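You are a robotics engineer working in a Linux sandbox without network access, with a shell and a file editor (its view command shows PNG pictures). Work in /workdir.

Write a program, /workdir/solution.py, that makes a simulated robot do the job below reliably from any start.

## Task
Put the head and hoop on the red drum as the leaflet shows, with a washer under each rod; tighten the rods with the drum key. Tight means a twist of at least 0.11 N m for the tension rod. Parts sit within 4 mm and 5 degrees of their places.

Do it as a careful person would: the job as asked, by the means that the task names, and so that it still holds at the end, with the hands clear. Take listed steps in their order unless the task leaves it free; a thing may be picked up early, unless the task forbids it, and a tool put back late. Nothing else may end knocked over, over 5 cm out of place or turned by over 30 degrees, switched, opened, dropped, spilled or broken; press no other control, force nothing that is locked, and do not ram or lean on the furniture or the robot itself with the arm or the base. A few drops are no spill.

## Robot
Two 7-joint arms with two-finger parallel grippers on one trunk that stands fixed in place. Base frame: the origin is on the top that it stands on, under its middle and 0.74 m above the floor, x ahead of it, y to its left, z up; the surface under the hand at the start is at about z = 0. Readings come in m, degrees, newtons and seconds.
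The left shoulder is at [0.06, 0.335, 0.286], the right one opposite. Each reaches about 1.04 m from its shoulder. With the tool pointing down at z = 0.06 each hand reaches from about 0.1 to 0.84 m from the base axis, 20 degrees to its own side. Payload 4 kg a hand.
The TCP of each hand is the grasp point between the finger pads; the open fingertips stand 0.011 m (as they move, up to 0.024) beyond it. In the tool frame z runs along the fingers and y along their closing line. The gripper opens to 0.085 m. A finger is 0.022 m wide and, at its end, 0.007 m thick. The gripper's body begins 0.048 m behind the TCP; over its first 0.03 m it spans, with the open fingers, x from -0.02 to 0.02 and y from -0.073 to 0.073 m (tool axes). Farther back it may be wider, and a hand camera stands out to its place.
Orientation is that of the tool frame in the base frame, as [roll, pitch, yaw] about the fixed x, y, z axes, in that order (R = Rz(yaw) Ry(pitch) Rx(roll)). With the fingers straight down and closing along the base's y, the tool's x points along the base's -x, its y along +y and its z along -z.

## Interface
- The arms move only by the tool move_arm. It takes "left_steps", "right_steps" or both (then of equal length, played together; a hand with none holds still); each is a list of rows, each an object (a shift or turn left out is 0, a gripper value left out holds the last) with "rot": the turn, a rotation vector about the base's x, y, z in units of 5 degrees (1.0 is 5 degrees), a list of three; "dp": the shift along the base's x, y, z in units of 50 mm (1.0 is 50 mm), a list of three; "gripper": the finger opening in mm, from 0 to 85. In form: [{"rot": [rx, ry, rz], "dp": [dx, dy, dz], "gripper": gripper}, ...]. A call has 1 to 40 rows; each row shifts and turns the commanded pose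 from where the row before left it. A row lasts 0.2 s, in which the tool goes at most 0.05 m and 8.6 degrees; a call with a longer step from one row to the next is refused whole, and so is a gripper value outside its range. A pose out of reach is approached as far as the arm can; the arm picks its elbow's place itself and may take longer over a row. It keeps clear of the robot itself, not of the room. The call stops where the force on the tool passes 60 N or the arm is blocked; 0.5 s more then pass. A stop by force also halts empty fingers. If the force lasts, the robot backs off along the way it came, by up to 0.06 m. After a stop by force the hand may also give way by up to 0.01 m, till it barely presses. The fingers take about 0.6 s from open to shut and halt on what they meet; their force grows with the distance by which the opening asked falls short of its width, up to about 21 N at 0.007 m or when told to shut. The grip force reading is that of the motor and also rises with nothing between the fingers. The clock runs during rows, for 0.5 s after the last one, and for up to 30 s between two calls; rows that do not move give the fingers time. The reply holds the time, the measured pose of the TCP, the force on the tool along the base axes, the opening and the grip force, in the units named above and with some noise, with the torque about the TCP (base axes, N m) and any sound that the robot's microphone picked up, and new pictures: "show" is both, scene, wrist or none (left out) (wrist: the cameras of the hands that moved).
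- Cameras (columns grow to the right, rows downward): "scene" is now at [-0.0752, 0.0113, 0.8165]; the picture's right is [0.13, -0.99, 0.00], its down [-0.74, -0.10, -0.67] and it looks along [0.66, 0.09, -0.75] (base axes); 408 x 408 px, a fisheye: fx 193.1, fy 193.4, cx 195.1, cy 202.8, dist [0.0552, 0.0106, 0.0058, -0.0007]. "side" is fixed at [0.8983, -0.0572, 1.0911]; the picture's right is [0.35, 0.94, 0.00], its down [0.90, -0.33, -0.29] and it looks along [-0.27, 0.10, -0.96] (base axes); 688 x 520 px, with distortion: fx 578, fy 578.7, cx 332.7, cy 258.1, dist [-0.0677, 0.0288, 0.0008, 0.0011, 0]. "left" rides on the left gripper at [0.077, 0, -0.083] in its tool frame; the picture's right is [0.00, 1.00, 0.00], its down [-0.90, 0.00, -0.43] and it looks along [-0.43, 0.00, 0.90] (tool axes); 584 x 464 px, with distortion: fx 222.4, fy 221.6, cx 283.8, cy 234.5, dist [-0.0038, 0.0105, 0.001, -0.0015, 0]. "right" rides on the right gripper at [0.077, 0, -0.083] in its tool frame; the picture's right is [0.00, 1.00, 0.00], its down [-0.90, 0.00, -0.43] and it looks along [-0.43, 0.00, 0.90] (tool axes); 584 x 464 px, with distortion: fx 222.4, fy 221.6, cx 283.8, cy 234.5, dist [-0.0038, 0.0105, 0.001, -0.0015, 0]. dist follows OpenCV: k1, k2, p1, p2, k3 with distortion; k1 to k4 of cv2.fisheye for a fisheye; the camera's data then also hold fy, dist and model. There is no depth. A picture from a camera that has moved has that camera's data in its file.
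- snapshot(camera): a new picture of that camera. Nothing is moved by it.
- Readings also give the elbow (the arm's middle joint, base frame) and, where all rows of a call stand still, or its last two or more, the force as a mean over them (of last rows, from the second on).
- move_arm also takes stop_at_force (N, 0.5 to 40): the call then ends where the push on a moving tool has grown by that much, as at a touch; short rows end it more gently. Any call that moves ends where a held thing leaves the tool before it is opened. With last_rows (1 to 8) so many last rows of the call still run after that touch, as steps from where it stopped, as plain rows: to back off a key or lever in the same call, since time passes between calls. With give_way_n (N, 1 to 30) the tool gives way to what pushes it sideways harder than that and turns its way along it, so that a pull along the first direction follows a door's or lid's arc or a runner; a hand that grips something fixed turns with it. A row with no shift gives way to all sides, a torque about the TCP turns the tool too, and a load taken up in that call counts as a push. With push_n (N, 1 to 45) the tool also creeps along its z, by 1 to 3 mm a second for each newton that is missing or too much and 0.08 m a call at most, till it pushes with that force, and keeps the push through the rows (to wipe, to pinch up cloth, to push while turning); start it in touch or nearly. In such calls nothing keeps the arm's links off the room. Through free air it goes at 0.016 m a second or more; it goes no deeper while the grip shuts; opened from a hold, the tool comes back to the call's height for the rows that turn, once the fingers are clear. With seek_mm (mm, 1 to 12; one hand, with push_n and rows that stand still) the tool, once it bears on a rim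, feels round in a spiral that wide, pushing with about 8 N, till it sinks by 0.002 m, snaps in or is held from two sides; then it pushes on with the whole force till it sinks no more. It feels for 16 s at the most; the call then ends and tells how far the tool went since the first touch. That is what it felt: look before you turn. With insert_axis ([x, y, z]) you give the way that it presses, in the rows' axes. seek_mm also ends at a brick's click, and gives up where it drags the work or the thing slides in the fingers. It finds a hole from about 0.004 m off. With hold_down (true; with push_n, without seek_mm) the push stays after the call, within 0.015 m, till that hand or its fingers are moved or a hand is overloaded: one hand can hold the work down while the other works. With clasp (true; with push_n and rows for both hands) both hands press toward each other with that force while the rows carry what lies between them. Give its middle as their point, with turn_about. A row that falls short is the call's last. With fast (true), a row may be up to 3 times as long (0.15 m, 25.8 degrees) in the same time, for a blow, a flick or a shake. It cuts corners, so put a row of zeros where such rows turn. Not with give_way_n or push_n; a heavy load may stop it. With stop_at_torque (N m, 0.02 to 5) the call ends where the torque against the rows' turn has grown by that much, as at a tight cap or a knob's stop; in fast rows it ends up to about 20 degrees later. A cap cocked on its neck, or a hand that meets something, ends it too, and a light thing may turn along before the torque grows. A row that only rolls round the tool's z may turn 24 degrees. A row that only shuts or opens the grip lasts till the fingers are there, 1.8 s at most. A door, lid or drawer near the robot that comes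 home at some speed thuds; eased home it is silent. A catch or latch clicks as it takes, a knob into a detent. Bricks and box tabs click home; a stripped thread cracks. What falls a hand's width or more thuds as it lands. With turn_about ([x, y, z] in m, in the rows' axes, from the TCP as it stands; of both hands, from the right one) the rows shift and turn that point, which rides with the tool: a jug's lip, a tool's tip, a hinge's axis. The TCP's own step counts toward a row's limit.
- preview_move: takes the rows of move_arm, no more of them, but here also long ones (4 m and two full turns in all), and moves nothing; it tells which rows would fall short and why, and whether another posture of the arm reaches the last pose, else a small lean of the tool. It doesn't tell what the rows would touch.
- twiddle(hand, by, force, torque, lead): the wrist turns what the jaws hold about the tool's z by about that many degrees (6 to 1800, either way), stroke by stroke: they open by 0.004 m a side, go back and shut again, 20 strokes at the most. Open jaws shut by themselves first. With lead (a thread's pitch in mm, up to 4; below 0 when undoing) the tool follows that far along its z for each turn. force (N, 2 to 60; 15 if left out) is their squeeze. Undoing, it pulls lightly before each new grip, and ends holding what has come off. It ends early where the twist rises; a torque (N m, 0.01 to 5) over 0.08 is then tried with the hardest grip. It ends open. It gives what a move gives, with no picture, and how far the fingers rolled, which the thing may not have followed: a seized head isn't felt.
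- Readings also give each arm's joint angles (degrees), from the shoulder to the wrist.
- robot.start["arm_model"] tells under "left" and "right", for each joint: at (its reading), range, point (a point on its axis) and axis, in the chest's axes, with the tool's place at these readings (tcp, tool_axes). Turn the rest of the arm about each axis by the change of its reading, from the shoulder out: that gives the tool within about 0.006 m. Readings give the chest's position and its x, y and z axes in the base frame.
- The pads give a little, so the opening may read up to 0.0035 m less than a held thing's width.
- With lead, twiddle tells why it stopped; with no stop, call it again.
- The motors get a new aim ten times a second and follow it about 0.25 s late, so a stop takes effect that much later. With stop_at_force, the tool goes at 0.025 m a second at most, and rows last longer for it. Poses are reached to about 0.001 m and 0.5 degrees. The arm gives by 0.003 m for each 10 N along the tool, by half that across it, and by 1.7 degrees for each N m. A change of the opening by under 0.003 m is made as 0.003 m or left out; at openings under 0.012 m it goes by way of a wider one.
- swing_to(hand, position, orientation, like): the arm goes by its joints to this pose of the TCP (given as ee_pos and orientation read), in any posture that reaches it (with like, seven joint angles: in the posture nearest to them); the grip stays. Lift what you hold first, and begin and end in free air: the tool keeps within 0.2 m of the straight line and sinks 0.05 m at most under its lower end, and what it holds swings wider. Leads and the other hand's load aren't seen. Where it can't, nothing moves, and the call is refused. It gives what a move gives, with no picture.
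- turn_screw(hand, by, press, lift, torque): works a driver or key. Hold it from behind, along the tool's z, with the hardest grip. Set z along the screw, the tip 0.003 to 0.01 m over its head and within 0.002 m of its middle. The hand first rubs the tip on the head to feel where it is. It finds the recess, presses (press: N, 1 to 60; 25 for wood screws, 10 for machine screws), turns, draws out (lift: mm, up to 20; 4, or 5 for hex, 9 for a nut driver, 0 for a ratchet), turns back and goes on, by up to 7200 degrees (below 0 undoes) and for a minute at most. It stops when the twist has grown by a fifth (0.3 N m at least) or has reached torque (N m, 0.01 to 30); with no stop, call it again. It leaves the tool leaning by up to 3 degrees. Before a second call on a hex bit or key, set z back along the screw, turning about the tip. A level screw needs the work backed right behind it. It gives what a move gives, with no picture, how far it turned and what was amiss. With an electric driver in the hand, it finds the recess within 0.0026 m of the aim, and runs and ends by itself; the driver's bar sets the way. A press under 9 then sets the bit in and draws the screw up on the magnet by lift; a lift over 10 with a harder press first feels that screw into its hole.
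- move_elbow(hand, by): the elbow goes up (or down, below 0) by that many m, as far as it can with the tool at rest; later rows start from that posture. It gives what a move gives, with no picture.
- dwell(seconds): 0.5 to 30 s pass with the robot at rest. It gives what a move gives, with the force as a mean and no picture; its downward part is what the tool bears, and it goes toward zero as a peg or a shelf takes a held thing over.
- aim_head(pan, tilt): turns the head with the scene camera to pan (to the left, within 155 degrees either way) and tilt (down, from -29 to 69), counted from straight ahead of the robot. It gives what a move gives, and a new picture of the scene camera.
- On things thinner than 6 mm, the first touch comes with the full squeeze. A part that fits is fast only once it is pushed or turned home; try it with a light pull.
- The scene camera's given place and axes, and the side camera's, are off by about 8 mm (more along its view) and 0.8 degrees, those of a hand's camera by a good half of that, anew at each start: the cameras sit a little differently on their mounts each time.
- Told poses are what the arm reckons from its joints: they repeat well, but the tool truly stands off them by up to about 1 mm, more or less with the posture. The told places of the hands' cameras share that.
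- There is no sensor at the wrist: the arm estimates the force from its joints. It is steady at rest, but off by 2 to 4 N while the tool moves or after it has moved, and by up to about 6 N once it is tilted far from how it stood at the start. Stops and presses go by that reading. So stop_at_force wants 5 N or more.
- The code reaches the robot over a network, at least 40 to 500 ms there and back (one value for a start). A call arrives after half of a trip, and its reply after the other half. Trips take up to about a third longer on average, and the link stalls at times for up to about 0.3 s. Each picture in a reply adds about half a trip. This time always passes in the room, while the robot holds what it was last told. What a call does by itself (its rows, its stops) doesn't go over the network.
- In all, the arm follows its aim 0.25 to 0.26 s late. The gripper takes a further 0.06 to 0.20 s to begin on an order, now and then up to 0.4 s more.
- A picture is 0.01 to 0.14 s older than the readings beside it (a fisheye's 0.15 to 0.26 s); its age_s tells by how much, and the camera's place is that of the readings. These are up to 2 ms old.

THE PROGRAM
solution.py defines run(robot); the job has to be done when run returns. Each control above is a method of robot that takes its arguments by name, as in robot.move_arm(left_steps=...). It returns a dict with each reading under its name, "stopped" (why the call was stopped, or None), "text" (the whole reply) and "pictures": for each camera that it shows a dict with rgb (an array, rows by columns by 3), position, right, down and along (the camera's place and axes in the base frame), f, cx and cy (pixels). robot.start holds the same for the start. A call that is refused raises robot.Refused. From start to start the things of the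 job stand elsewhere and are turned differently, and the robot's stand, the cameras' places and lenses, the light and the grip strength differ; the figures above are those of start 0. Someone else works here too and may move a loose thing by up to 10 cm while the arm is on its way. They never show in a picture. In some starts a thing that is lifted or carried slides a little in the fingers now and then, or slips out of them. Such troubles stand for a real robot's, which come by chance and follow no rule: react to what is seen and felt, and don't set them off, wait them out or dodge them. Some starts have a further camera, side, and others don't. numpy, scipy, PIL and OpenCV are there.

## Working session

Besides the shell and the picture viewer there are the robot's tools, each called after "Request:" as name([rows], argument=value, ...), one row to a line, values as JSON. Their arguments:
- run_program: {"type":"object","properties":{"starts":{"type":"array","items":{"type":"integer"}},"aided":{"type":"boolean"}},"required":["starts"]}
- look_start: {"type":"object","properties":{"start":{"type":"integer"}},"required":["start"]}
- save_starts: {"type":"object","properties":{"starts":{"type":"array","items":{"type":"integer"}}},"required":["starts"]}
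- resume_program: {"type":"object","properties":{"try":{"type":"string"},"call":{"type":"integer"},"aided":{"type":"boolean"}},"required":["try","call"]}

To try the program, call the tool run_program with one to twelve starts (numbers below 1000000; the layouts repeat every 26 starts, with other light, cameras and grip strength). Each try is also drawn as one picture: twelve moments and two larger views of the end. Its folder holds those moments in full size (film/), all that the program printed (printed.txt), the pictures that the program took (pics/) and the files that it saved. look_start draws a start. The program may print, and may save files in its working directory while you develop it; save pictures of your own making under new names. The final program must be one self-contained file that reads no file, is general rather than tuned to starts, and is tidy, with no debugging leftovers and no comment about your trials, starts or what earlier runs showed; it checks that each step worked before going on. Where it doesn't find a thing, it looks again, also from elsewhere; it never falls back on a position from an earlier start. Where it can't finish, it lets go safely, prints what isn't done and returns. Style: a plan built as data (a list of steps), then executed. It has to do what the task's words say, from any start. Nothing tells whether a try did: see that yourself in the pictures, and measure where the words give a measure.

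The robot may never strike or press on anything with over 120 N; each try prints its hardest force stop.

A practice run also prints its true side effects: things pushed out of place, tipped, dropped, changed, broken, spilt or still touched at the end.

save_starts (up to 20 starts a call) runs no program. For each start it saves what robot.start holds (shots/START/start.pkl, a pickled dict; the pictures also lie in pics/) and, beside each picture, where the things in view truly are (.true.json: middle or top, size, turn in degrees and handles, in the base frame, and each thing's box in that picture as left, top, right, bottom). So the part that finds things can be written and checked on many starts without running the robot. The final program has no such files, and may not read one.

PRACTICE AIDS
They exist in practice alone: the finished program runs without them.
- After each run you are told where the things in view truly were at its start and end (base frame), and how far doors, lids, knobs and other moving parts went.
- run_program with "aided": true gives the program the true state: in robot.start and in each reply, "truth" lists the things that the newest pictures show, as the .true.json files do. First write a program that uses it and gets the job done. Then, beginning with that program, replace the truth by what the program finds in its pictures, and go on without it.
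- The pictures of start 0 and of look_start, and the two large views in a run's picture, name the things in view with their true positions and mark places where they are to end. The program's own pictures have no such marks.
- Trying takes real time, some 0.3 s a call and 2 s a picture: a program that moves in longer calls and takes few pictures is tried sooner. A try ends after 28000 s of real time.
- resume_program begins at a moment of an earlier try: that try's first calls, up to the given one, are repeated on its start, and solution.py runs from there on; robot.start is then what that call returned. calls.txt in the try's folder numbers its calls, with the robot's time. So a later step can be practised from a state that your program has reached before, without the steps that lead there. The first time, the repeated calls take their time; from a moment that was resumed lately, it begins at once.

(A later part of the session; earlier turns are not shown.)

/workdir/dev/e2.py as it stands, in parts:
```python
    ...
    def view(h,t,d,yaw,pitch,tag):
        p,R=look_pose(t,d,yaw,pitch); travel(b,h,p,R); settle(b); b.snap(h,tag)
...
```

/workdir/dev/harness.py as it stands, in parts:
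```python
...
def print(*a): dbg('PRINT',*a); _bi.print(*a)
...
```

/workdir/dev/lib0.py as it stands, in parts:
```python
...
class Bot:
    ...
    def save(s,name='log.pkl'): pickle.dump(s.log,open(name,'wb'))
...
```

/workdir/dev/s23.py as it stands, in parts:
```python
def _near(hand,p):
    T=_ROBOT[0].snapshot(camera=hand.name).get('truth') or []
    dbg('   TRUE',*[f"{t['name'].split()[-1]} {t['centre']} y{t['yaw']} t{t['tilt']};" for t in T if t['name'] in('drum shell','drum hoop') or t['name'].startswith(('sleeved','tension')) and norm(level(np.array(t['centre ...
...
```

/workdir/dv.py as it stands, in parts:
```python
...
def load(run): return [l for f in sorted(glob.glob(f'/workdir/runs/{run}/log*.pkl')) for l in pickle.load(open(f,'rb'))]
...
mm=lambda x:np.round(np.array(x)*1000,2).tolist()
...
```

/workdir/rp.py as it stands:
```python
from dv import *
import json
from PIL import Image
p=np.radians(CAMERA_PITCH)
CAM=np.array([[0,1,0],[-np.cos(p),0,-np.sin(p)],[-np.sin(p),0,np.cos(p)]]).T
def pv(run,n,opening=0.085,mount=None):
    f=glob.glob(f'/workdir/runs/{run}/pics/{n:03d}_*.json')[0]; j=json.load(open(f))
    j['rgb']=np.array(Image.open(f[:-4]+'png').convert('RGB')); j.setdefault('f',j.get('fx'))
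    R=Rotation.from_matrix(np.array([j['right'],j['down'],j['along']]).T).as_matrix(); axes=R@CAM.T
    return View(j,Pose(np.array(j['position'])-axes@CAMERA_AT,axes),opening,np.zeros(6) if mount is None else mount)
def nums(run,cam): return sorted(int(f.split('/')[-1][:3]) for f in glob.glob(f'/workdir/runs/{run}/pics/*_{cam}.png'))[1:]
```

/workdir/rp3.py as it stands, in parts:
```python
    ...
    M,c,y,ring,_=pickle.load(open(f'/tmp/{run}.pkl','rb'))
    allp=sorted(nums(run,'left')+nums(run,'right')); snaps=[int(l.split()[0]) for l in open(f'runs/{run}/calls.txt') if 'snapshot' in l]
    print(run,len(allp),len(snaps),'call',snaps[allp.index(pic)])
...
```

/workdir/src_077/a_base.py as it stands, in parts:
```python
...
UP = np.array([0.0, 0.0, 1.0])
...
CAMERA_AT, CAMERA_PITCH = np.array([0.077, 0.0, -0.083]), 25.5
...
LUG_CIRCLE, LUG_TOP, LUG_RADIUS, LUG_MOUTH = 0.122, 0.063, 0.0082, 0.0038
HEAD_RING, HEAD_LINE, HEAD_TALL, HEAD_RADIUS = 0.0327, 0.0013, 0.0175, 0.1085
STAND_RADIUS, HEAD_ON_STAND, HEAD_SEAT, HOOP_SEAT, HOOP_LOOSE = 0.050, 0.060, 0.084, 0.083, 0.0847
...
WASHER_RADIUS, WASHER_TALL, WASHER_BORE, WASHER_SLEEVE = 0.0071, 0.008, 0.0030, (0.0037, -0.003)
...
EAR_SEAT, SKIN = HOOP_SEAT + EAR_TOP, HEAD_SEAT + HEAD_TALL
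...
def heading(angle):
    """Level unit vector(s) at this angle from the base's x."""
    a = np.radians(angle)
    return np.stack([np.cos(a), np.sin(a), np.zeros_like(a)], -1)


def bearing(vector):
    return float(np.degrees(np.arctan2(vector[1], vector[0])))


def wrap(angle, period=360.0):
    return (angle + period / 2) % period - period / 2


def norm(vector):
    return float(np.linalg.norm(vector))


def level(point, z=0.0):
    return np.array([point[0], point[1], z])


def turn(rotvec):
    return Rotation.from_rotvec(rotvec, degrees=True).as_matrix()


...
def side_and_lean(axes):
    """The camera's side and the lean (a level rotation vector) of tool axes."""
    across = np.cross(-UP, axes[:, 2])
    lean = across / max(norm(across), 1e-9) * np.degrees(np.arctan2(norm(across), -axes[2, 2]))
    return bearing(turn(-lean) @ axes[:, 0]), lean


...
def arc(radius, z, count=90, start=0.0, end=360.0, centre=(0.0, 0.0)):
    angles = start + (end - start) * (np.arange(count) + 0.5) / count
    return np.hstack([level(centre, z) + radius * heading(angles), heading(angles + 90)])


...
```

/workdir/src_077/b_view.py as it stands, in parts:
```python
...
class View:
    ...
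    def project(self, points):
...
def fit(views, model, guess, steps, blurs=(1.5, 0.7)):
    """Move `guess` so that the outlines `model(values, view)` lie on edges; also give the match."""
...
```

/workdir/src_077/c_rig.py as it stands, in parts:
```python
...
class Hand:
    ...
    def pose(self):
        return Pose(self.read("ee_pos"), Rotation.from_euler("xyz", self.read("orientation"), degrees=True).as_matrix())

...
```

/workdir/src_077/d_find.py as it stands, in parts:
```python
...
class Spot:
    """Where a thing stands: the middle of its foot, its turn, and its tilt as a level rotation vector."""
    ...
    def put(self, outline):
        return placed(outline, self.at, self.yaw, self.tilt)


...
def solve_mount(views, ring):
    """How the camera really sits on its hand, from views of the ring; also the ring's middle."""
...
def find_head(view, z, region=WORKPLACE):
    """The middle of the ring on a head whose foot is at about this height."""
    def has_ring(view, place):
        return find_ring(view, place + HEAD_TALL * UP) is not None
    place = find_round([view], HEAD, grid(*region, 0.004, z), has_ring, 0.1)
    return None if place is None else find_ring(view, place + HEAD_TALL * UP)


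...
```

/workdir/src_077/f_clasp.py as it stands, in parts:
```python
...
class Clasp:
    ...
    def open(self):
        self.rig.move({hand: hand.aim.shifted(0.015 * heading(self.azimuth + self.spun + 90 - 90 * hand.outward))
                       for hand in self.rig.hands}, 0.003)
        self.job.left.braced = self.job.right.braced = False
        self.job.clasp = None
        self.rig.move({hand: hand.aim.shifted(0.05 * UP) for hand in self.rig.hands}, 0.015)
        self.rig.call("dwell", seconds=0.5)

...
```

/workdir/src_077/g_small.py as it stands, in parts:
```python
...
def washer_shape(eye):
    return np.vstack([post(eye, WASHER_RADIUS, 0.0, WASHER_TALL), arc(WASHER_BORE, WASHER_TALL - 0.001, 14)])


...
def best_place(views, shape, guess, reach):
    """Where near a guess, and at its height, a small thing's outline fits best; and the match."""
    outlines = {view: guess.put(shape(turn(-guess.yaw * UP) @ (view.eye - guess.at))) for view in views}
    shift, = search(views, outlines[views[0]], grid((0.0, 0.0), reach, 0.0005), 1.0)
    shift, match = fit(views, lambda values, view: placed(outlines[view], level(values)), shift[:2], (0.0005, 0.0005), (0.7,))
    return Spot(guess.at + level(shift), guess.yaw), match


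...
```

```bash
cd /workdir; cat src/i_lost.py
```

```text
# ---------------------------------------------------------------- a part that has slipped from the fingers

SHANK, SHAFT = 0.0057, 0.0024
TABLE_END = 0.06  # how far the table goes on behind the rack
KNOWN_BY = {WASHER.name: 0.29, ROD.name: 0.45, KEY.name: 0.55}  # a sure match of a loose part's outline
FAIR_MATCH = 0.7  # the share of that which is worth feeling for
MEETING = np.array([0.50, 0.0, 0.26])  # where one hand passes a part to the other
ROOMY = 0.06  # how far from the skin's middle a part has room all round it
LEANS, MOST_LEAN = (0, 2, -2, 10, -10, 20, -20, 30, -30), 37


def whole_washer(eye):
    (radius, end), flip = WASHER_SLEEVE, np.array([1, -1, -1])
    if eye[2] > 0:
        sleeve = unhidden(post(eye, radius, end, 0.0)[28:], eye, (0, 0), [(WASHER_RADIUS, 0.0)])
        return np.vstack([post(eye, WASHER_RADIUS, 0.0, WASHER_TALL), arc(WASHER_BORE, WASHER_TALL, 14), sleeve])
    return np.vstack([post(eye * flip, WASHER_RADIUS, -WASHER_TALL, 0.0), post(eye * flip, radius, 0.0, -end)]) * np.tile(flip, 2)


def whole_key(eye):
    return np.vstack([key_shape(eye), post(eye, SHANK, 0.0, KEY_TALL - KEY_WING[2])[14:]])


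def whole_rod(eye):
    radius, z = ROD_COLLAR
    return np.vstack([post(eye, SHAFT, 0.0, z - 0.003)[28:], arc(radius, z - 0.0018, 12), arc(radius, z, 12),
                      post(eye, 0.003, z, ROD_LONG)[14:]])


@dataclass
class Grip:
    """Fingers at a point (x, z) of a part, closing along one of its axes or at a slant, which turns the part."""
    point: tuple
    line: int
    width: float
    slant: float = 0.0
    inset: float = 0.007  # how far toward their lower corner the pads take it when the tool leans

    @property
    def opening(self):
        return self.width + 0.014 + 2 * FINGER_HALF * np.tan(np.radians(abs(self.slant)))


class RoundGrip(Grip):
    """A grip on a part that is about as wide at every slant."""
    opening = 0.028


@dataclass
class Rest:
    """A way in which a loose part comes to rest."""
    shape: object
    tall: float
    tilt: tuple  # its turn from upright, a rotation vector
    middle: float  # the height of its middle
    tips: float  # the height at which fingertips pinch it
    grips: list  # the first is the surest
    steady: bool = True  # whether it can be taken for use as it lies
    yaws: range = range(0, 360, 10)  # the headings in which it looks different


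TURNING_GRIP = RoundGrip((0, WASHER_TALL / 2), 0, WASHER.width, inset=0.003)
WASHER_GRIPS = [RoundGrip(TURNING_GRIP.point, line, WASHER.width, slant) for line in range(3) for slant in range(-30, 60, 15)]
RESTS = {
    WASHER.name: [Rest(whole_washer, WASHER_TALL, (tilt, 0, 0), middle, 0.0008, WASHER_GRIPS, yaws=range(0, 360, step))
                  for tilt, middle, step in ((0, 0.007, 360), (41, 0.0077, 10), (90, 0.0071, 10), (180, 0.004, 360))],
    ROD.name: [Rest(whole_rod, ROD_LONG, (0, 0, 0), 0.030, ROD.grip, [Grip((0, 0), k, ROD.width) for k in (0, 1)],
                    yaws=range(0, 180, 10)),
               Rest(whole_rod, ROD_LONG, (87, 0, 0), 0.004, 0.0008,
                    [Grip((0, z), 0, 2 * SHAFT, slant) for z in (0.028, 0.036, 0.016) for slant in (0, 25, -25, 45, -45, 60, -60)]
                    + [Grip((0, 0.030), 2, ROD_LONG)]),
               Rest(whole_rod, ROD_LONG, (125, 0, 0), 0.019, 0.007,
                    [Grip((0, 0.040), 0, 2 * SHAFT, slant) for slant in (0, 25, -25)], False)],
    KEY.name: [Rest(whole_key, KEY_TALL, (0, 0, 0), 0.020, KEY.grip, [Grip((x, 0), 1, KEY.width) for x in (0.0, 0.018, -0.018)],
                    yaws=range(0, 180, 10)),
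               Rest(whole_key, KEY_TALL, (99, 0, 0), 0.0073, 0.0015,
                    [Grip((0, 0.008), 0, 2 * SHANK), Grip((0, 0.035), 0, KEY_WING[0]), Grip((0, 0.020), 2, KEY_TALL),
                     *(Grip((x, 0.0325), 2, KEY_WING[2]) for x in (0.020, -0.020))]),
               Rest(whole_key, KEY_TALL, (0, 53, 0), 0.0165, 0.030,
                    [Grip((-0.008, 0.0325), 1, KEY.width, slant) for slant in (0, 30, -30)], False)],
}


@dataclass
class Loose:
    """A part that rests on the table, on the rack or on the head's skin."""
    rest: Rest
    floor: float
    pose: Pose

    @property
    def middle(self):
        return self.pose.point(self.rest.tall / 2 * UP)

    def outline(self, view):
        outline = self.rest.shape((view.eye - self.pose.at) @ self.pose.axes)
        return np.hstack([self.pose.point(outline[:, :3]), outline[:, 3:] @ self.pose.axes.T])


class Backdrop(View):
    """What a view shows of a bare level surface."""
    height_step = 0.0  # by how much a fit tries varying a part's height

    def __init__(self, job, view, floor):
        super().__init__(view.picture, view.pose, view.opening, view.mount)
        if floor == SKIN:
            bare = self.covered(arc(SHELL_RADIUS, SKIN, centre=job.drum.at))
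            bare *= self.covered(placed(arc(*HOOP_INNER_TOP), level(job.drum.at, HOOP_SEAT)))
        else:
            bodies = [np.vstack([arc(radius, z, 48, centre=foot) for z in (floor, top)])
                      for foot, radius, top in job.posts() if top > floor]
            bodies += [np.vstack([job.leaflet_face + shift for shift in 0.007 * heading(np.arange(45, 360, 90))])]
            table = grid((job.rack.at[0] + TABLE_END - 0.3, self.eye[1]), 0.3, 0.05)
            rack = np.vstack([arc(2 * RACK_HALF, RACK_TOP, centre=job.slot(along)) for along in RACK_ENDS])
            bare = self.covered(rack if floor else table) * (1 - np.max([self.covered(body) for body in bodies], 0))
        self.floor, self.open_sight = floor, cv2.erode(self.open_sight * bare, np.ones((5, 5), np.uint8))

    def covered(self, points):
        hull = cv2.convexHull(self.project(points[:, :3]).astype(np.int32))
        return cv2.fillConvexPoly(np.zeros_like(self.open_sight), hull, 1.0)

    def explained(self, loose):
        """How much of the picture a part's outline accounts for; what it claims in vain counts against it."""
        outline = loose.outline(self)
        _, apart = np.unique(np.round(self.project(outline[:, :3]) / 3), axis=0, return_index=True)
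        return (self.edges(outline[apart]) - 0.25).sum()

    def match(self, loose):
        return self.edges(loose.outline(self)).mean()

    def specks(self):
        """The places below the camera that stand out the most, each with how much."""
        points, found = grid(self.eye, 0.16, 0.002, self.floor), []
        busy = self.standing_out(self.project(points).reshape(161, 161, 2)).ravel()
        while len(found) < 3 and busy.max() > self.faintest:
            found.append((busy.max(), points[busy.argmax()]))
            busy[np.linalg.norm(points - found[-1][1], axis=1) < self.spacing] = 0
        return found


class Glints(Backdrop):
    """A surface on which bright metal stands out as fine detail."""
    faintest, spacing = 0.08, 0.045

    def __init__(self, job, view, floor):
        super().__init__(job, view, floor)
        plain = cv2.medianBlur(np.ascontiguousarray(view.picture["rgb"]), 11)
        fine = np.minimum(abs(cv2.GaussianBlur(np.log((self.rgb + 50) / (plain + 50.0)), (0, 0), 0.6).mean(2)), 0.11)
        fine = np.maximum(fine - 2 * np.median(fine) - 0.008, 0).astype(np.float32) * self.open_sight
        marks = [placed(RING, job.ring), *(arc(WASHER_BORE, RACK_TOP, 12, centre=job.slot(RACK_PITCH * k)) for k in range(8))]
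        cv2.polylines(fine, [np.round(self.project(mark[:, :3])).astype(np.int32) for mark in marks], True, 0.0, 3)
        self.detail = 14 * cv2.GaussianBlur(fine, (0, 0), 1.4)

    def edges(self, outline, blur=0.7):
        return super().edges(outline, blur) + sample(self.detail, self.project(outline[..., :3]))

    def standing_out(self, pixels):
        return cv2.GaussianBlur(sample(self.detail, pixels), (0, 0), 6.0)


class Blots(Backdrop):
    """A surface on which a dull grey washer stands out by differing in colour from all that is round it."""
    faintest, spacing = 0.25, 0.02

    def standing_out(self, pixels):
        without_holes = cv2.medianBlur(sample(self.picture["rgb"], pixels), 7 if self.floor == RACK_TOP else 5)
        tone = cv2.GaussianBlur(np.log(without_holes + 20.0), (0, 0), 0.8)
        tone = 3 * tone - 2 * tone.mean(2, keepdims=True)
        steps = np.round(6.5 * heading(np.arange(0, 360, 30))[:, :2]).astype(int)
        contrast = np.min([np.linalg.norm(tone - np.roll(tone, step, (0, 1)), axis=2) for step in steps], 0)
        return contrast * sample(self.open_sight, pixels)

    def match(self, loose):
        patch = self.project(grid(loose.middle, 0.02, 0.002, loose.middle[2])).reshape(21, 21, 2)
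        return min(super().match(loose), self.standing_out(patch)[9:12, 9:12].max())


class CloseUp(Blots):
    """A slanted view of a washer from so near that the black of its bore tells which way up it is."""
    height_step = 0.001

    def explained(self, loose):
        from_above = (self.eye - loose.middle) @ loose.pose.axes[:, 2] > 0
        rings = arc(0.0012, WASHER_TALL if from_above else WASHER_SLEEVE[1], 8), arc(0.005, WASHER_TALL / 2, 16)
        bore, body = (np.median(self.colours(loose.pose.point(ring[:, :3])).mean(1)) + 5 for ring in rings)
        return super().explained(loose) + 15 * max(np.log(body / bore), 0.0)


def fit_rest(views, rest, place):
    """The likeliest pose, in one way of resting, of a part at about a place."""
    def loose(values):
        axes = turn(values[2] * UP) @ turn(rest.tilt)
        return Loose(rest, place[2], pose_with(rest.tall / 2 * UP, place + level(values, rest.middle + values[3]), axes))

    def model(values, view):
        return loose(values).outline(view)

    def merit(values):
        return sum(view.explained(loose(values)) for view in views)
    step = min(rest.tall / 8, 0.002)
    guesses = [np.r_[search(views, model((0, 0, yaw, 0), views[0])[::2], grid((0, 0), 13 * step, step), 1.5)[0][:2], yaw, 0]
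               for yaw in rest.yaws]
    fits = [fit(views, model, guess, (0.001, 0.001, 2.0, views[0].height_step))[0] for guess in sorted(guesses, key=merit)[-4:]]
    return loose(max(fits, key=merit))


def identify(views, part, place):
    """The likeliest pose of a loose part at about a place, and its match as a share of a sure one."""
    loose = max((fit_rest(views, rest, place) for rest in RESTS[part.name]),
                key=lambda loose: sum(view.explained(loose) for view in views))
    return loose, np.mean([view.match(loose) for view in views]) / KNOWN_BY[part.name]


def look_down(job, part, hand, eye, swing, floor):
    """A view straight down from `eye`, with the hand raised and turned as far as it needs for room."""
    def option(up, more):
        pose = viewpoint(eye + up * UP, bearing(eye - hand.shoulder) + swing + more)
        gap, spare = job.gaps(pose.point(gripper_points(WIDE_OPEN))).min(), hand.spare_reach(pose)
        return min(gap, REACH - FOLDED - spare, 0.02) - 0.02 * up - 0.00002 * abs(more), pose
    _, pose = max((option(*choice) for choice in product(np.arange(0.0, 0.2, 0.02), (0, 90, -90, 180))), key=lambda option: option[0])
    return (Blots if part is WASHER else Glints)(job, job.alone(hand).look_from(pose, CRUISE, WIDE_OPEN), floor)


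def likely_places(job, part):
    """The specks on the head's skin, on the table round the drum, on the rack and farther off, the plainest first."""
    over_rack = level(job.slot(min(np.mean(part.slots), 0.21)), 0.28) + 0.03 * heading(0)
    over_table = [level(job.drum.at, 0.30) + 0.16 * heading(a) for a in (-120, -60, 0, 60, 120)]
    over_table.insert(3, over_rack)
    farther = [level(job.slot(along), 0.30) - 0.04 * heading(0) for along in (-0.14, 0.45)]
    for eyes, floor, most in (([level(job.drum.at, 0.33)], SKIN, 2), (over_table, 0.0, 5), ([over_rack], RACK_TOP, 2), (farther, 0.0, 2)):
        specks = [speck for eye in eyes for speck in look_down(job, part, job.on_side(eye), eye, 0.0, floor).specks()]
        places = []
        for _, place in sorted(specks, key=lambda speck: -speck[0]):
            if all(norm(place - other) > 0.025 for other in places):
                places.append(place)
        yield from places[:most]


def closer_looks(job, part, place):
    """Two views from sides that the drum does not block; which way up a washer is shows only slantwise, on the skin."""
    hand, floor = job.alone(job.on_side(place)), place[2]
    if part is WASHER and norm(level(place - job.drum.at)) < ROOMY + 0.01:
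        sides = bearing(place - hand.shoulder) + np.array([60, -60])
        poses = [Pose(place + 0.04 * UP + 0.02 * heading(side), tool_axes(side)) for side in sides]
        return [CloseUp(job, hand.look_from(pose, 0.0 if k else CRUISE, WIDE_OPEN), floor) for k, pose in enumerate(poses)]
    free = bearing(place - job.drum.at) + 180 * (floor == SKIN)
    eyes = [level(place, 0.24 + floor / 2) + 0.045 * heading(free + a) for a in (65, -65)]
    return [look_down(job, part, hand, eye, swing, floor) for eye, swing in zip(eyes, (35, -35))]


def find_loose(job, part):
    """The first sure sight of a part, else the best fair one; a place counts less once the fingers found it empty."""
    best, most = None, FAIR_MATCH
    for place in likely_places(job, part):
        loose, match = identify(closer_looks(job, part, place), part, place)
        match *= 0.7 ** sum(norm(loose.middle - empty) < 0.03 for empty in job.pinched_in_vain)
        if match > 1:
            return loose
        if match > most:
            best, most = loose, match
    if best is None:
        raise Trouble(f"the {part.name} was not found")
    return best


class Pinch:
    """A loose part, picked up any way that the room round it allows; the first of the leans is the wanted one."""

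    def __init__(self, job, loose, hands, grips, leans):
        self.job, self.loose, self.lean = job, loose, leans[0]
        options = [self.option(*choice) for choice in product(hands, grips, (90, -90), leans)]
        ease, self.hand, self.grip, self.lean, tool = max(options, key=lambda option: option[0])
        if ease < -0.003:
            raise Trouble("there is no room to pick a loose part up")
        hand = job.alone(self.hand)
        hand.travel(tool.shifted(0.02 * UP), CRUISE, self.grip.opening)
        hand.settle(tool.shifted(0.008 * UP), fingertip(self.grip.width) * UP)
        hand.feel(hand.aim.shifted((tool.at[2] - hand.pose.at[2]) * UP))
        hand.grip(0.0)
        self.tool, job.pinch = hand.pose, self
        if not self.holds():
            job.pinched_in_vain.append(loose.middle)
        hand.rise(0.03)
        self.check()

    def option(self, hand, grip, swing, lean):
        """How easy a grip is, with the hand, the grip, the lean and the tool's pose."""
        job, loose, (x, z) = self.job, self.loose, grip.point
        side = bearing(loose.pose.axes[:, grip.line]) + grip.slant + swing
        low_corner = (-grip.inset * np.sign(lean * swing), 0.0, fingertip(grip.width))
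        tool = pose_with(low_corner, loose.pose.point((x, 0.0, z)), tool_axes(side, lean, side - swing - 90))
        tool = tool.shifted((loose.floor + loose.rest.tips - tool.point(gripper_points(grip.width))[:, 2].min()) * UP)
        hull = tool.point(gripper_points(grip.opening))
        inside_hoop = HOOP_INNER_TOP[0] - np.linalg.norm((hull - job.drum.at)[:, :2], axis=1)
        gap = np.maximum(job.gaps(hull), inside_hoop if loose.floor == SKIN else -1).min()
        ease = min(gap, hand.spare_reach(tool.shifted(0.03 * UP)), 0.006)
        bother = 0.00003 * (abs(lean - self.lean) + abs(grip.slant)) + 0.0001 * norm(tool.at - hand.shoulder)
        return ease - bother, hand, grip, lean, tool

    def holds(self):
        return self.hand.opening > 0.002

    def check(self):
        if not self.holds():
            raise Trouble("a loose part is not in the fingers")

    def carry(self, axes, foot, height):
        """Bring the part to a pose."""
        part = self.loose.pose
        goal = pose_with((part.at - self.tool.at) @ self.tool.axes, foot, axes @ part.axes.T @ self.tool.axes)
        self.job.alone(self.hand).travel(goal, height)
        self.check()

    def set_down(self, axes, middle):
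        """Put the part down in the middle of the skin, with its own middle that high."""
        hand, job = self.hand, self.job
        self.carry(axes, level(job.drum.at, SKIN + middle + 0.02) - axes[:, 2] * self.loose.rest.tall / 2, CRUISE)
        hand.feel(hand.aim.shifted(-0.0195 * UP))
        hand.grip(hand.opening + 0.014)
        job.pinch = None
        hand.rise(0.04)

    def lay_on_head(self):
        """Put the part on the skin as it lay; one that stood on edge is tipped, so that it falls flat."""
        rest = self.loose.rest
        tip = turn(-30 * self.hand.outward * bool(rest.tilt[1]) * heading(0))
        self.set_down(tip @ turn(-self.tool.side * UP) @ self.loose.pose.axes, rest.middle)

    def turn_up(self):
        """Put a washer down with the tool leaning the other way, which turns it toward upright."""
        tilt = self.loose.rest.tilt[0] - 2 * self.lean
        self.set_down(turn((90 - 90 * self.hand.outward) * UP) @ turn((tilt, 0, 0)), WASHER_RADIUS)

    def pass_to(self, taker, part):
        """Hold the part upright from the side, for the other hand to take from above."""
        giver, yaw = self.hand, 90 - 80 * self.hand.outward
        if abs(giver.opening - self.grip.width) > 0.0025:
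            raise Trouble(f"the {part.name} sits askew in the fingers")
        self.carry(turn(yaw * UP), MEETING, 0.3)
        foot = giver.pose.point((self.loose.pose.at - self.tool.at) @ self.tool.axes) + 0.0015 * UP
        taker.travel(part.pose(foot + 0.022 * UP, wrap(yaw, 180)), 0.3, part.opening)
        if seize(self.job, taker, part, foot, wrap(yaw, 180)) is not None:
            self.job.pinch = None
            giver.grip(0.03)
            giver.move(giver.aim.shifted(-0.06 * giver.aim.axes[:, 2]), 0.015)
            giver.park()
        return self.job.held


def retrieve(job, part, hand):
    """Find a part that is not at its place and get it into a hand, by way of the head's skin, where there is room."""
    for _ in range(6):
        loose = find_loose(job, part)
        rest, other = loose.rest, job.right if hand is job.left else job.left
        if norm(level(loose.middle - job.drum.at)) > ROOMY or not rest.steady:
            Pinch(job, loose, job.rig.hands, rest.grips, LEANS).lay_on_head()
        elif part is WASHER and rest.tilt[0]:
            Pinch(job, loose, job.rig.hands, [TURNING_GRIP], (min(rest.tilt[0] / 2, MOST_LEAN), 0)).turn_up()
        elif rest.tilt[0]:
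            Pinch(job, loose, [other], rest.grips[:1], [0]).pass_to(hand, part)
            break
        else:
            side = wrap(bearing(loose.pose.axes[:, 0]), 180)
            take(job, job.alone(hand), part, rest.shape, Spot(loose.pose.at, side), side)
            break
    if job.held is None:
        raise Trouble(f"the {part.name} could not be picked up")
    return job.held
```

```bash
cd /workdir; cat > mounts.py <<'E'
from rp import *
import sys
for s in sys.argv[1:]:
    run=f'077_start{s}'
    try:
        R=nums(run,'right'); L=nums(run,'left')
        ring0=find_head(pv(run,R[0]),HEAD_ON_STAND); ring0=level(ring0,HEAD_ON_STAND+HEAD_TALL)
        mr,_=solve_mount([pv(run,n) for n in R[1:10]],ring0)
        v=pv(run,L[0]); g=level(v.pose.at,SKIN)
        ml,ring=solve_mount([pv(run,n) for n in L[:9]],g)
        pickle.dump(({'left':ml,'right':mr},ring),open(f'/tmp/m{s}.pkl','wb')); print(s,mm(ring),flush=True)
    except Exception as e: print(s,'failed',e,flush=True)
E
time (python3 mounts.py 105 106 107 108 109 110 & python3 mounts.py 111 112 113 114 115 116; wait); sed -n 1,157p src/b_view.py | grep -n "def \|class "; grep -n "^def fit" -A22 src/b_view.py; grep -n "^def placed" -A8 src/a_base.py
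```

```text
105 [506.24, 5.25, 101.5]
111 [505.45, -33.34, 101.5]
106 [513.91, -61.57, 101.5]
112 [508.15, 24.4, 101.5]
107 [503.94, -4.37, 101.5]
113 [504.4, -49.39, 101.5]
108 [457.87, -26.39, 101.5]
114 [506.07, -8.22, 101.5]
109 [534.82, -63.61, 101.5]
115 [504.87, -26.36, 101.5]
110 [483.64, 37.78, 101.5]
116 [516.61, -42.77, 101.5]
5:def sample(image, pixels):
12:class View:
15:    def __init__(self, picture, pose, opening, mount):
25:    def remount(self, mount):
31:    def project(self, points):
44:    def outside_gripper(self):
61:    def sees(self, points):
64:    def trace(self, outline):
71:    def tensor(self, blur):
82:    def edges(self, outline, blur=0.7):
90:    def colours(self, points):
93:    def dark_line(self, outline, reach, width):
108:def agreement(views, outline_in, blur=0.7):
118:def fit(views, model, guess, steps, blurs=(1.5, 0.7)):
122:        def cost(change):
132:def grid(centre, reach, step, z=0.0):
139:def search(views, outline, origins, blur, count=1):
151:def unhidden(outline, eye, centre, discs):
118:def fit(views, model, guess, steps, blurs=(1.5, 0.7)):
119-    """Move `guess` so that the outlines `model(values, view)` lie on edges; also give the match."""
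120-    values, steps = np.array(guess, float), np.array(steps, float)
121-    for blur in blurs:
122-        def cost(change):
123-            moved = values + change * steps
124-            return -sum(view.edges(model(moved, view), blur).sum() for view in views)
125-        simplex = np.vstack([np.zeros(len(values)), np.eye(len(values)) * blur])
126-        found = minimize(cost, simplex[0], method="Nelder-Mead",
127-                         options={"initial_simplex": simplex, "xatol": 0.03, "fatol": 0.02, "maxfev": 500})
128-        values = values + found.x * steps
129-    return values, agreement(views, lambda view: model(values, view))
130-
131-
132-def grid(centre, reach, step, z=0.0):
133-    """Level grid of points within `reach` (one value, or one each for x and y) of a centre."""
134-    rx, ry = np.broadcast_to(reach, 2)
135-    xs, ys = (np.arange(-round(r / step), round(r / step) + 1) * step for r in (rx, ry))
136-    return level(centre, z) + np.stack(np.meshgrid(xs, ys, [0.0], indexing="ij"), -1).reshape(-1, 3)
137-
138-
139-def search(views, outline, origins, blur, count=1):
140-    """The origins, well apart and best first, at which an outline meets the most edges."""
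158:def placed(outline, origin, yaw=0.0, tilt=(0.0, 0.0)):
159-    axes = turn([tilt[0], tilt[1], 0.0]) @ turn(yaw * UP)
160-    return np.hstack([outline[:, :3] @ axes.T + origin, outline[:, 3:] @ axes.T])
real	0m10.997s
user	0m18.042s
sys	0m2.287s
```

```bash
cd /workdir; cat > an1.py <<'E'
from rp import *
import sys
def lugshape(eye): return np.vstack([arc(LUG_RADIUS,0.0,24),arc(LUG_MOUTH,0.0,16)])
def cocked(view,w,side):
    def model(v,view):
        axes=turn((v[3],v[4],0)); mid=w.at+(v[0],v[1],v[2]+WASHER_TALL/2); foot=mid-axes[:,2]*WASHER_TALL/2
        o=washer_shape((view.eye-foot)@axes)
        return np.hstack([o[:,:3]@axes.T+foot,o[:,3:]@axes.T])
    flat=fit([view],model,np.zeros(5),(0.0005,0.0005,0,0,0),(0.7,))[1]
    res=[fit([view],model,np.r_[0,0,0.0025,(28*heading(side+a))[:2]],(0.001,0.001,0.0,0,0)) for a in range(0,360,45)]
    v,m=max(res,key=lambda r:r[1])
    return flat,m,wrap(bearing(v[3:5])-side)
crops=[];crops2=[]
for s in sys.argv[2:]:
    run=f'077_start{s}'; M,ring=pickle.load(open(f'/tmp/m{s}.pkl','rb'))
    allp=sorted([(n,c) for c in('left','right') for n in nums(run,c)]); prev=None
    snaps=[int(l.split()[0]) for l in open(f'runs/{run}/calls.txt') if 'snapshot' in l]+[0]
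    for i,(n,c) in enumerate(allp):
        j=json.load(open(glob.glob(f'runs/{run}/pics/{n:03d}_*.json')[0]))
        R=Rotation.from_matrix(np.array([j['right'],j['down'],j['along']]).T).as_matrix(); axes=R@CAM.T; at=np.array(j['position'])-axes@CAMERA_AT
        side,lean=side_and_lean(axes)
        if abs(norm(lean)-10)>1.2 or n<120: continue
        if abs(at[2]-0.146)<0.003 and sys.argv[1]=='w':
            v=pv(run,n,0.04,M[c]); ear=Spot(level(at,EAR_SEAT)-0.02*heading(side),side)
            (w,cov),(_,bare)=(best_place([v],sh,ear,0.006) for sh in (washer_on_ear,bare_ear))
            f,m,a=cocked(v,w,side)
            print(s,n,f'cov {cov:.2f} bare {bare:.2f} flat {f:.2f} cocked {m:.2f} diff {m-f:.2f} dir {a:.0f}',flush=True)
            x,y=v.project(w.at[None]+0.003*UP)[0].astype(int); im=cv2.resize(v.picture['rgb'][y-30:y+30,x-30:x+30],(120,120),interpolation=cv2.INTER_CUBIC).copy()
            cv2.putText(im,f'{s} {n}',(2,12),0,0.4,(255,255,0),1); crops.append(im)
        if abs(at[2]-0.2038)<0.003 and sys.argv[1]=='l' and abs(norm(level(at-ring))-0.12)<0.012 and abs(wrap(bearing(at-ring)-side))<5:
            vs=[pv(run,allp[i-1][0],0.0053,M[c]),pv(run,n,0.0053,M[c])]
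            g=Spot(level(at,EAR_SEAT)+0.0012*heading(side),side); w,mw=best_place(vs,washer_on_ear,g,0.004)
            rt=lambda p:np.round(1000*turn(-side*UP)@level(p),1)[:2].tolist()
            bel=level(ring)+LUG_CIRCLE*heading(side)
            l,ml=best_place(vs,lugshape,Spot(level(bel,LUG_TOP),side),0.005)
            each=[best_place([v],lugshape,Spot(level(bel,LUG_TOP),side),0.005) for v in vs]
            print(s,n,f'w {mw:.2f} lug {ml:.2f} lug-w',rt(l.at-w.at),'bel-w',rt(bel-w.at),'each',*[f'{rt(e.at-w.at)} {m:.2f}' for e,m in each],'calls',snaps[i+1]-snaps[i],flush=True)
            v=vs[0]; x,y=v.project(w.at[None]-0.012*UP)[0].astype(int); im=cv2.resize(v.picture['rgb'][y-40:y+40,x-30:x+30],(150,200),interpolation=cv2.INTER_CUBIC).copy()
            for p in (v.project(l.put(lugshape(0))[:,:3])-(x-30,y-40)+0.5)*2.5: im[int(np.clip(p[1],0,199)),int(np.clip(p[0],0,149))]=(0,255,0)
            cv2.putText(im,f'{s} {n}',(2,12),0,0.4,(255,255,0),1); crops.append(im)
while len(crops)%12: crops.append(crops[0]*0)
Image.fromarray(np.vstack([np.hstack(crops[k:k+12]) for k in range(0,len(crops),12)])).save(f'/tmp/an_{sys.argv[1]}.png')
E
A="105 106 107 108 109 110 111 112 113 114 115 116"; time (python3 an1.py w $A > /tmp/w.txt & python3 an1.py l $A > /tmp/l.txt; wait); sort -k12 -n -r /tmp/w.txt | head -12; echo; sort -k4 -n /tmp/w.txt | head -14; echo; cat /tmp/l.txt
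```

```text
110 162 cov 0.04 bare 0.11 flat 0.02 cocked 0.11 diff 0.09 dir -90
108 278 cov 0.41 bare 0.41 flat 0.35 cocked 0.39 diff 0.04 dir 0
111 302 cov 0.50 bare 0.45 flat 0.41 cocked 0.43 diff 0.02 dir 90
111 214 cov 0.52 bare 0.52 flat 0.46 cocked 0.47 diff 0.02 dir 90
109 242 cov 0.46 bare 0.45 flat 0.34 cocked 0.35 diff 0.01 dir 90
107 287 cov 0.52 bare 0.41 flat 0.52 cocked 0.49 diff -0.03 dir 90
106 231 cov 0.42 bare 0.45 flat 0.46 cocked 0.43 diff -0.03 dir 90
114 192 cov 0.53 bare 0.43 flat 0.51 cocked 0.45 diff -0.05 dir 90
107 202 cov 0.58 bare 0.48 flat 0.57 cocked 0.52 diff -0.05 dir 90
115 326 cov 0.44 bare 0.39 flat 0.46 cocked 0.39 diff -0.07 dir 90
110 294 cov 0.53 bare 0.46 flat 0.51 cocked 0.44 diff -0.07 dir 90
114 152 cov 0.47 bare 0.40 flat 0.44 cocked 0.35 diff -0.08 dir 90

110 162 cov 0.04 bare 0.11 flat 0.02 cocked 0.11 diff 0.09 dir -90
109 322 cov 0.39 bare 0.41 flat 0.38 cocked 0.31 diff -0.08 dir 90
108 278 cov 0.41 bare 0.41 flat 0.35 cocked 0.39 diff 0.04 dir 0
106 231 cov 0.42 bare 0.45 flat 0.46 cocked 0.43 diff -0.03 dir 90
115 326 cov 0.44 bare 0.39 flat 0.46 cocked 0.39 diff -0.07 dir 90
109 242 cov 0.46 bare 0.45 flat 0.34 cocked 0.35 diff 0.01 dir 90
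109 245 cov 0.47 bare 0.39 flat 0.42 cocked 0.27 diff -0.15 dir 90
111 194 cov 0.47 bare 0.36 flat 0.43 cocked 0.32 diff -0.11 dir 90
111 217 cov 0.47 bare 0.43 flat 0.41 cocked 0.31 diff -0.10 dir -90
113 180 cov 0.47 bare 0.40 flat 0.45 cocked 0.31 diff -0.14 dir 90
114 152 cov 0.47 bare 0.40 flat 0.44 cocked 0.35 diff -0.08 dir 90
115 246 cov 0.47 bare 0.43 flat 0.45 cocked 0.36 diff -0.09 dir 90
105 216 cov 0.48 bare 0.47 flat 0.45 cocked 0.36 diff -0.09 dir 90
114 271 cov 0.48 bare 0.39 flat 0.51 cocked 0.35 diff -0.16 dir 90

105 230 w 0.55 lug 0.31 lug-w [-7.0, -0.6] bel-w [0.4, -0.6] each [-6.8, -0.5] 0.71 [-5.0, 1.7] 0.12 calls 14
105 257 w 0.33 lug 0.14 lug-w [-5.6, 2.3] bel-w [-0.5, -1.1] each [-2.7, -3.3] 0.24 [-8.4, 1.8] 0.14 calls 12
105 284 w 0.44 lug 0.12 lug-w [0.7, -0.2] bel-w [0.9, 0.2] each [0.3, 0.7] 0.19 [1.1, -0.2] 0.07 calls 12
105 309 w 0.50 lug 0.26 lug-w [-5.8, 1.0] bel-w [1.2, -0.5] each [-5.0, 0.7] 0.35 [-6.4, 0.6] 0.19 calls 12
106 252 w 0.49 lug 0.40 lug-w [-11.2, 0.4] bel-w [-0.6, -0.0] each [-7.3, 0.2] 0.32 [-7.3, -0.1] 0.12 calls 13
106 280 w 0.44 lug 0.23 lug-w [-8.0, -0.0] bel-w [-0.3, 0.9] each [-1.4, -0.7] 0.23 [-8.2, 0.7] 0.35 calls 13
106 307 w 0.38 lug 0.16 lug-w [-4.8, 3.0] bel-w [0.5, 0.7] each [-3.8, 2.5] 0.19 [-4.8, 2.7] 0.16 calls 13
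106 334 w 0.43 lug 0.32 lug-w [-8.2, -0.7] bel-w [0.3, 1.1] each [-7.5, -0.6] 0.55 [-4.6, 1.3] 0.11 calls 11
107 220 w 0.49 lug 0.08 lug-w [6.2, -2.7] bel-w [3.3, -0.4] each [6.2, -2.7] 0.15 [-0.9, 0.2] 0.09 calls 14
107 246 w 0.53 lug 0.30 lug-w [-8.2, 0.5] bel-w [0.8, 1.6] each [-6.4, 0.3] 0.37 [-4.3, 0.6] 0.11 calls 12
107 271 w 0.39 lug 0.08 lug-w [0.7, -0.3] bel-w [2.2, -0.4] each [0.2, -0.3] 0.15 [-0.8, 5.4] 0.03 calls 15
107 301 w 0.58 lug 0.30 lug-w [-4.7, 0.2] bel-w [-0.2, -2.3] each [-7.7, 0.7] 0.68 [-0.2, -0.9] 0.22 calls 13
108 213 w 0.43 lug 0.33 lug-w [-6.6, -0.4] bel-w [0.5, 3.4] each [-6.7, -0.4] 0.51 [1.4, 1.0] 0.06 calls 12
108 237 w 0.61 lug 0.07 lug-w [-1.7, 2.0] bel-w [2.3, 2.1] each [-2.0, 2.0] 0.14 [5.3, 0.6] 0.10 calls 15
108 265 w 0.39 lug 0.12 lug-w [-4.2, 0.9] bel-w [0.7, -1.5] each [-6.9, -0.3] 0.34 [-0.0, -1.9] 0.11 calls 12
108 291 w 0.52 lug 0.35 lug-w [-6.6, -0.6] bel-w [-1.4, 1.5] each [-6.5, -0.5] 0.63 [-7.7, -3.6] 0.22 calls 21
108 327 w 0.48 lug 0.35 lug-w [-6.5, -0.7] bel-w [-1.5, 1.5] each [-5.9, -0.3] 0.45 [-6.6, -1.5] 0.30 calls 22
108 364 w 0.43 lug 0.32 lug-w [-8.0, -0.5] bel-w [-1.8, 1.5] each [-5.9, -0.4] 0.45 [-8.4, -0.5] 0.34 calls 22
109 258 w 0.49 lug 0.11 lug-w [1.8, 1.1] bel-w [3.2, 0.1] each [5.2, -1.8] 0.16 [1.3, 2.2] 0.11 calls 11
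109 281 w 0.40 lug 0.08 lug-w [5.2, -1.0] bel-w [2.5, -1.5] each [5.5, -2.0] 0.15 [5.6, 4.3] 0.16 calls 12
109 307 w 0.34 lug 0.19 lug-w [-7.0, -0.6] bel-w [-0.6, -0.9] each [-7.0, -0.6] 0.37 [5.0, -3.9] 0.09 calls 14
109 344 w 0.55 lug 0.24 lug-w [-7.2, 0.2] bel-w [-0.7, 0.1] each [-6.2, 0.3] 0.57 [-3.8, 1.4] 0.16 calls 11
110 328 w 0.60 lug 0.40 lug-w [-6.8, -0.8] bel-w [-0.8, 1.3] each [-7.1, -0.8] 0.69 [-5.8, 0.2] 0.16 calls 14
110 353 w 0.48 lug 0.26 lug-w [-7.3, 0.3] bel-w [0.4, 0.9] each [-6.8, 0.2] 0.36 [-4.7, -2.1] 0.21 calls 14
110 379 w 0.36 lug 0.21 lug-w [-5.4, -0.3] bel-w [1.1, 0.0] each [-5.4, -0.4] 0.37 [6.1, 0.8] 0.11 calls 18
110 409 w 0.48 lug 0.31 lug-w [-7.7, -0.7] bel-w [0.3, 0.1] each [-7.2, -0.5] 0.71 [-0.8, -5.1] 0.11 calls 15
111 229 w 0.45 lug 0.21 lug-w [-8.8, 0.6] bel-w [-0.5, -1.3] each [-7.5, 0.5] 0.37 [0.7, -1.6] 0.01 calls 12
111 256 w 0.32 lug 0.19 lug-w [-8.3, 2.1] bel-w [-1.9, -0.1] each [-4.5, 4.1] 0.18 [-10.7, 0.4] 0.35 calls 19
111 288 w 0.32 lug 0.12 lug-w [-4.8, 3.6] bel-w [1.4, 1.6] each [-3.8, 0.7] 0.21 [1.2, 1.6] 0.09 calls 13
111 314 w 0.50 lug 0.08 lug-w [-0.5, 0.6] bel-w [2.2, -2.3] each [-1.2, -0.7] 0.20 [0.3, -2.2] 0.06 calls 12
112 229 w 0.51 lug 0.37 lug-w [-10.5, 0.6] bel-w [1.1, 2.0] each [-6.2, 0.1] 0.37 [3.4, 1.8] 0.12 calls 14
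112 255 w 0.38 lug 0.22 lug-w [-10.5, 0.8] bel-w [1.9, 1.1] each [-5.7, -0.4] 0.21 [-6.3, 3.5] 0.26 calls 12
112 281 w 0.36 lug 0.22 lug-w [-3.8, 1.5] bel-w [0.5, -0.7] each [-3.7, 1.2] 0.30 [-3.8, 2.7] 0.19 calls 14
112 309 w 0.46 lug 0.29 lug-w [-6.9, 0.2] bel-w [-1.1, 0.8] each [-6.4, 0.2] 0.52 [-10.3, 0.3] 0.26 calls 13
113 253 w 0.48 lug 0.28 lug-w [-7.0, -0.2] bel-w [1.7, -1.5] each [-6.7, -0.2] 0.49 [2.9, -1.1] 0.12 calls 12
113 279 w 0.39 lug 0.14 lug-w [-4.7, -0.9] bel-w [1.3, -1.5] each [-7.4, 0.1] 0.42 [4.9, 2.0] 0.06 calls 12
113 305 w 0.37 lug 0.22 lug-w [-7.6, 0.1] bel-w [-0.4, -0.4] each [-7.1, 0.6] 0.31 [-5.1, 2.9] 0.19 calls 12
113 331 w 0.49 lug 0.32 lug-w [-7.8, 0.1] bel-w [1.1, 0.6] each [-7.2, 0.5] 0.52 [1.0, 0.6] 0.10 calls 13
114 227 w 0.49 lug 0.37 lug-w [-6.5, -0.0] bel-w [1.0, 1.5] each [-6.4, -0.1] 0.57 [5.2, -1.1] 0.04 calls 15
114 257 w 0.59 lug 0.09 lug-w [-3.1, 1.6] bel-w [0.8, -0.5] each [-2.8, 2.4] 0.19 [-0.3, 0.1] 0.13 calls 13
114 283 w 0.40 lug 0.09 lug-w [-1.1, 0.1] bel-w [-0.0, -0.2] each [-8.6, 1.1] 0.42 [-0.7, 0.1] 0.12 calls 13
114 309 w 0.58 lug 0.39 lug-w [-8.9, 1.0] bel-w [-0.7, 1.6] each [-8.7, 1.0] 0.68 [-0.4, 3.1] 0.09 calls 14
115 259 w 0.46 lug 0.12 lug-w [1.2, -1.7] bel-w [1.3, 0.2] each [-8.2, -1.5] 0.47 [-1.3, -2.2] 0.06 calls 15
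115 286 w 0.49 lug 0.10 lug-w [-1.5, 1.4] bel-w [-0.2, -0.6] each [-2.0, -1.2] 0.14 [4.3, 1.4] 0.12 calls 14
115 313 w 0.35 lug 0.08 lug-w [-2.9, 6.4] bel-w [0.4, 0.9] each [-6.2, 0.7] 0.30 [-2.7, 6.9] 0.15 calls 12
115 340 w 0.60 lug 0.39 lug-w [-8.7, -0.6] bel-w [1.4, 0.3] each [-8.4, -0.6] 0.82 [-0.4, -1.9] 0.14 calls 12
116 231 w 0.56 lug 0.26 lug-w [-5.6, 0.2] bel-w [-0.2, 0.5] each [-6.7, 0.4] 0.60 [-0.1, 1.9] 0.21 calls 73
116 323 w 0.47 lug 0.23 lug-w [-4.5, 0.4] bel-w [-1.4, -0.2] each [-7.5, -0.2] 0.42 [-4.0, -0.4] 0.20 calls 76
116 416 w 0.47 lug 0.29 lug-w [-7.4, 0.3] bel-w [-1.2, 0.4] each [-7.3, 0.3] 0.41 [-4.2, -2.2] 0.20 calls 73
116 506 w 0.44 lug 0.26 lug-w [-4.5, 0.3] bel-w [-1.9, 0.2] each [-4.9, 0.4] 0.43 [-3.9, -1.3] 0.19 calls 72
116 594 w 0.50 lug 0.29 lug-w [-7.6, 0.6] bel-w [-2.8, -0.3] each [-7.6, 1.0] 0.44 [-9.2, 0.3] 0.18 calls 82
116 691 w 0.46 lug 0.24 lug-w [-4.8, -0.1] bel-w [-3.6, -0.7] each [-5.7, 0.4] 0.39 [-4.0, -1.4] 0.18 calls -637
real	0m49.180s
user	0m55.892s
sys	0m0.832s
```

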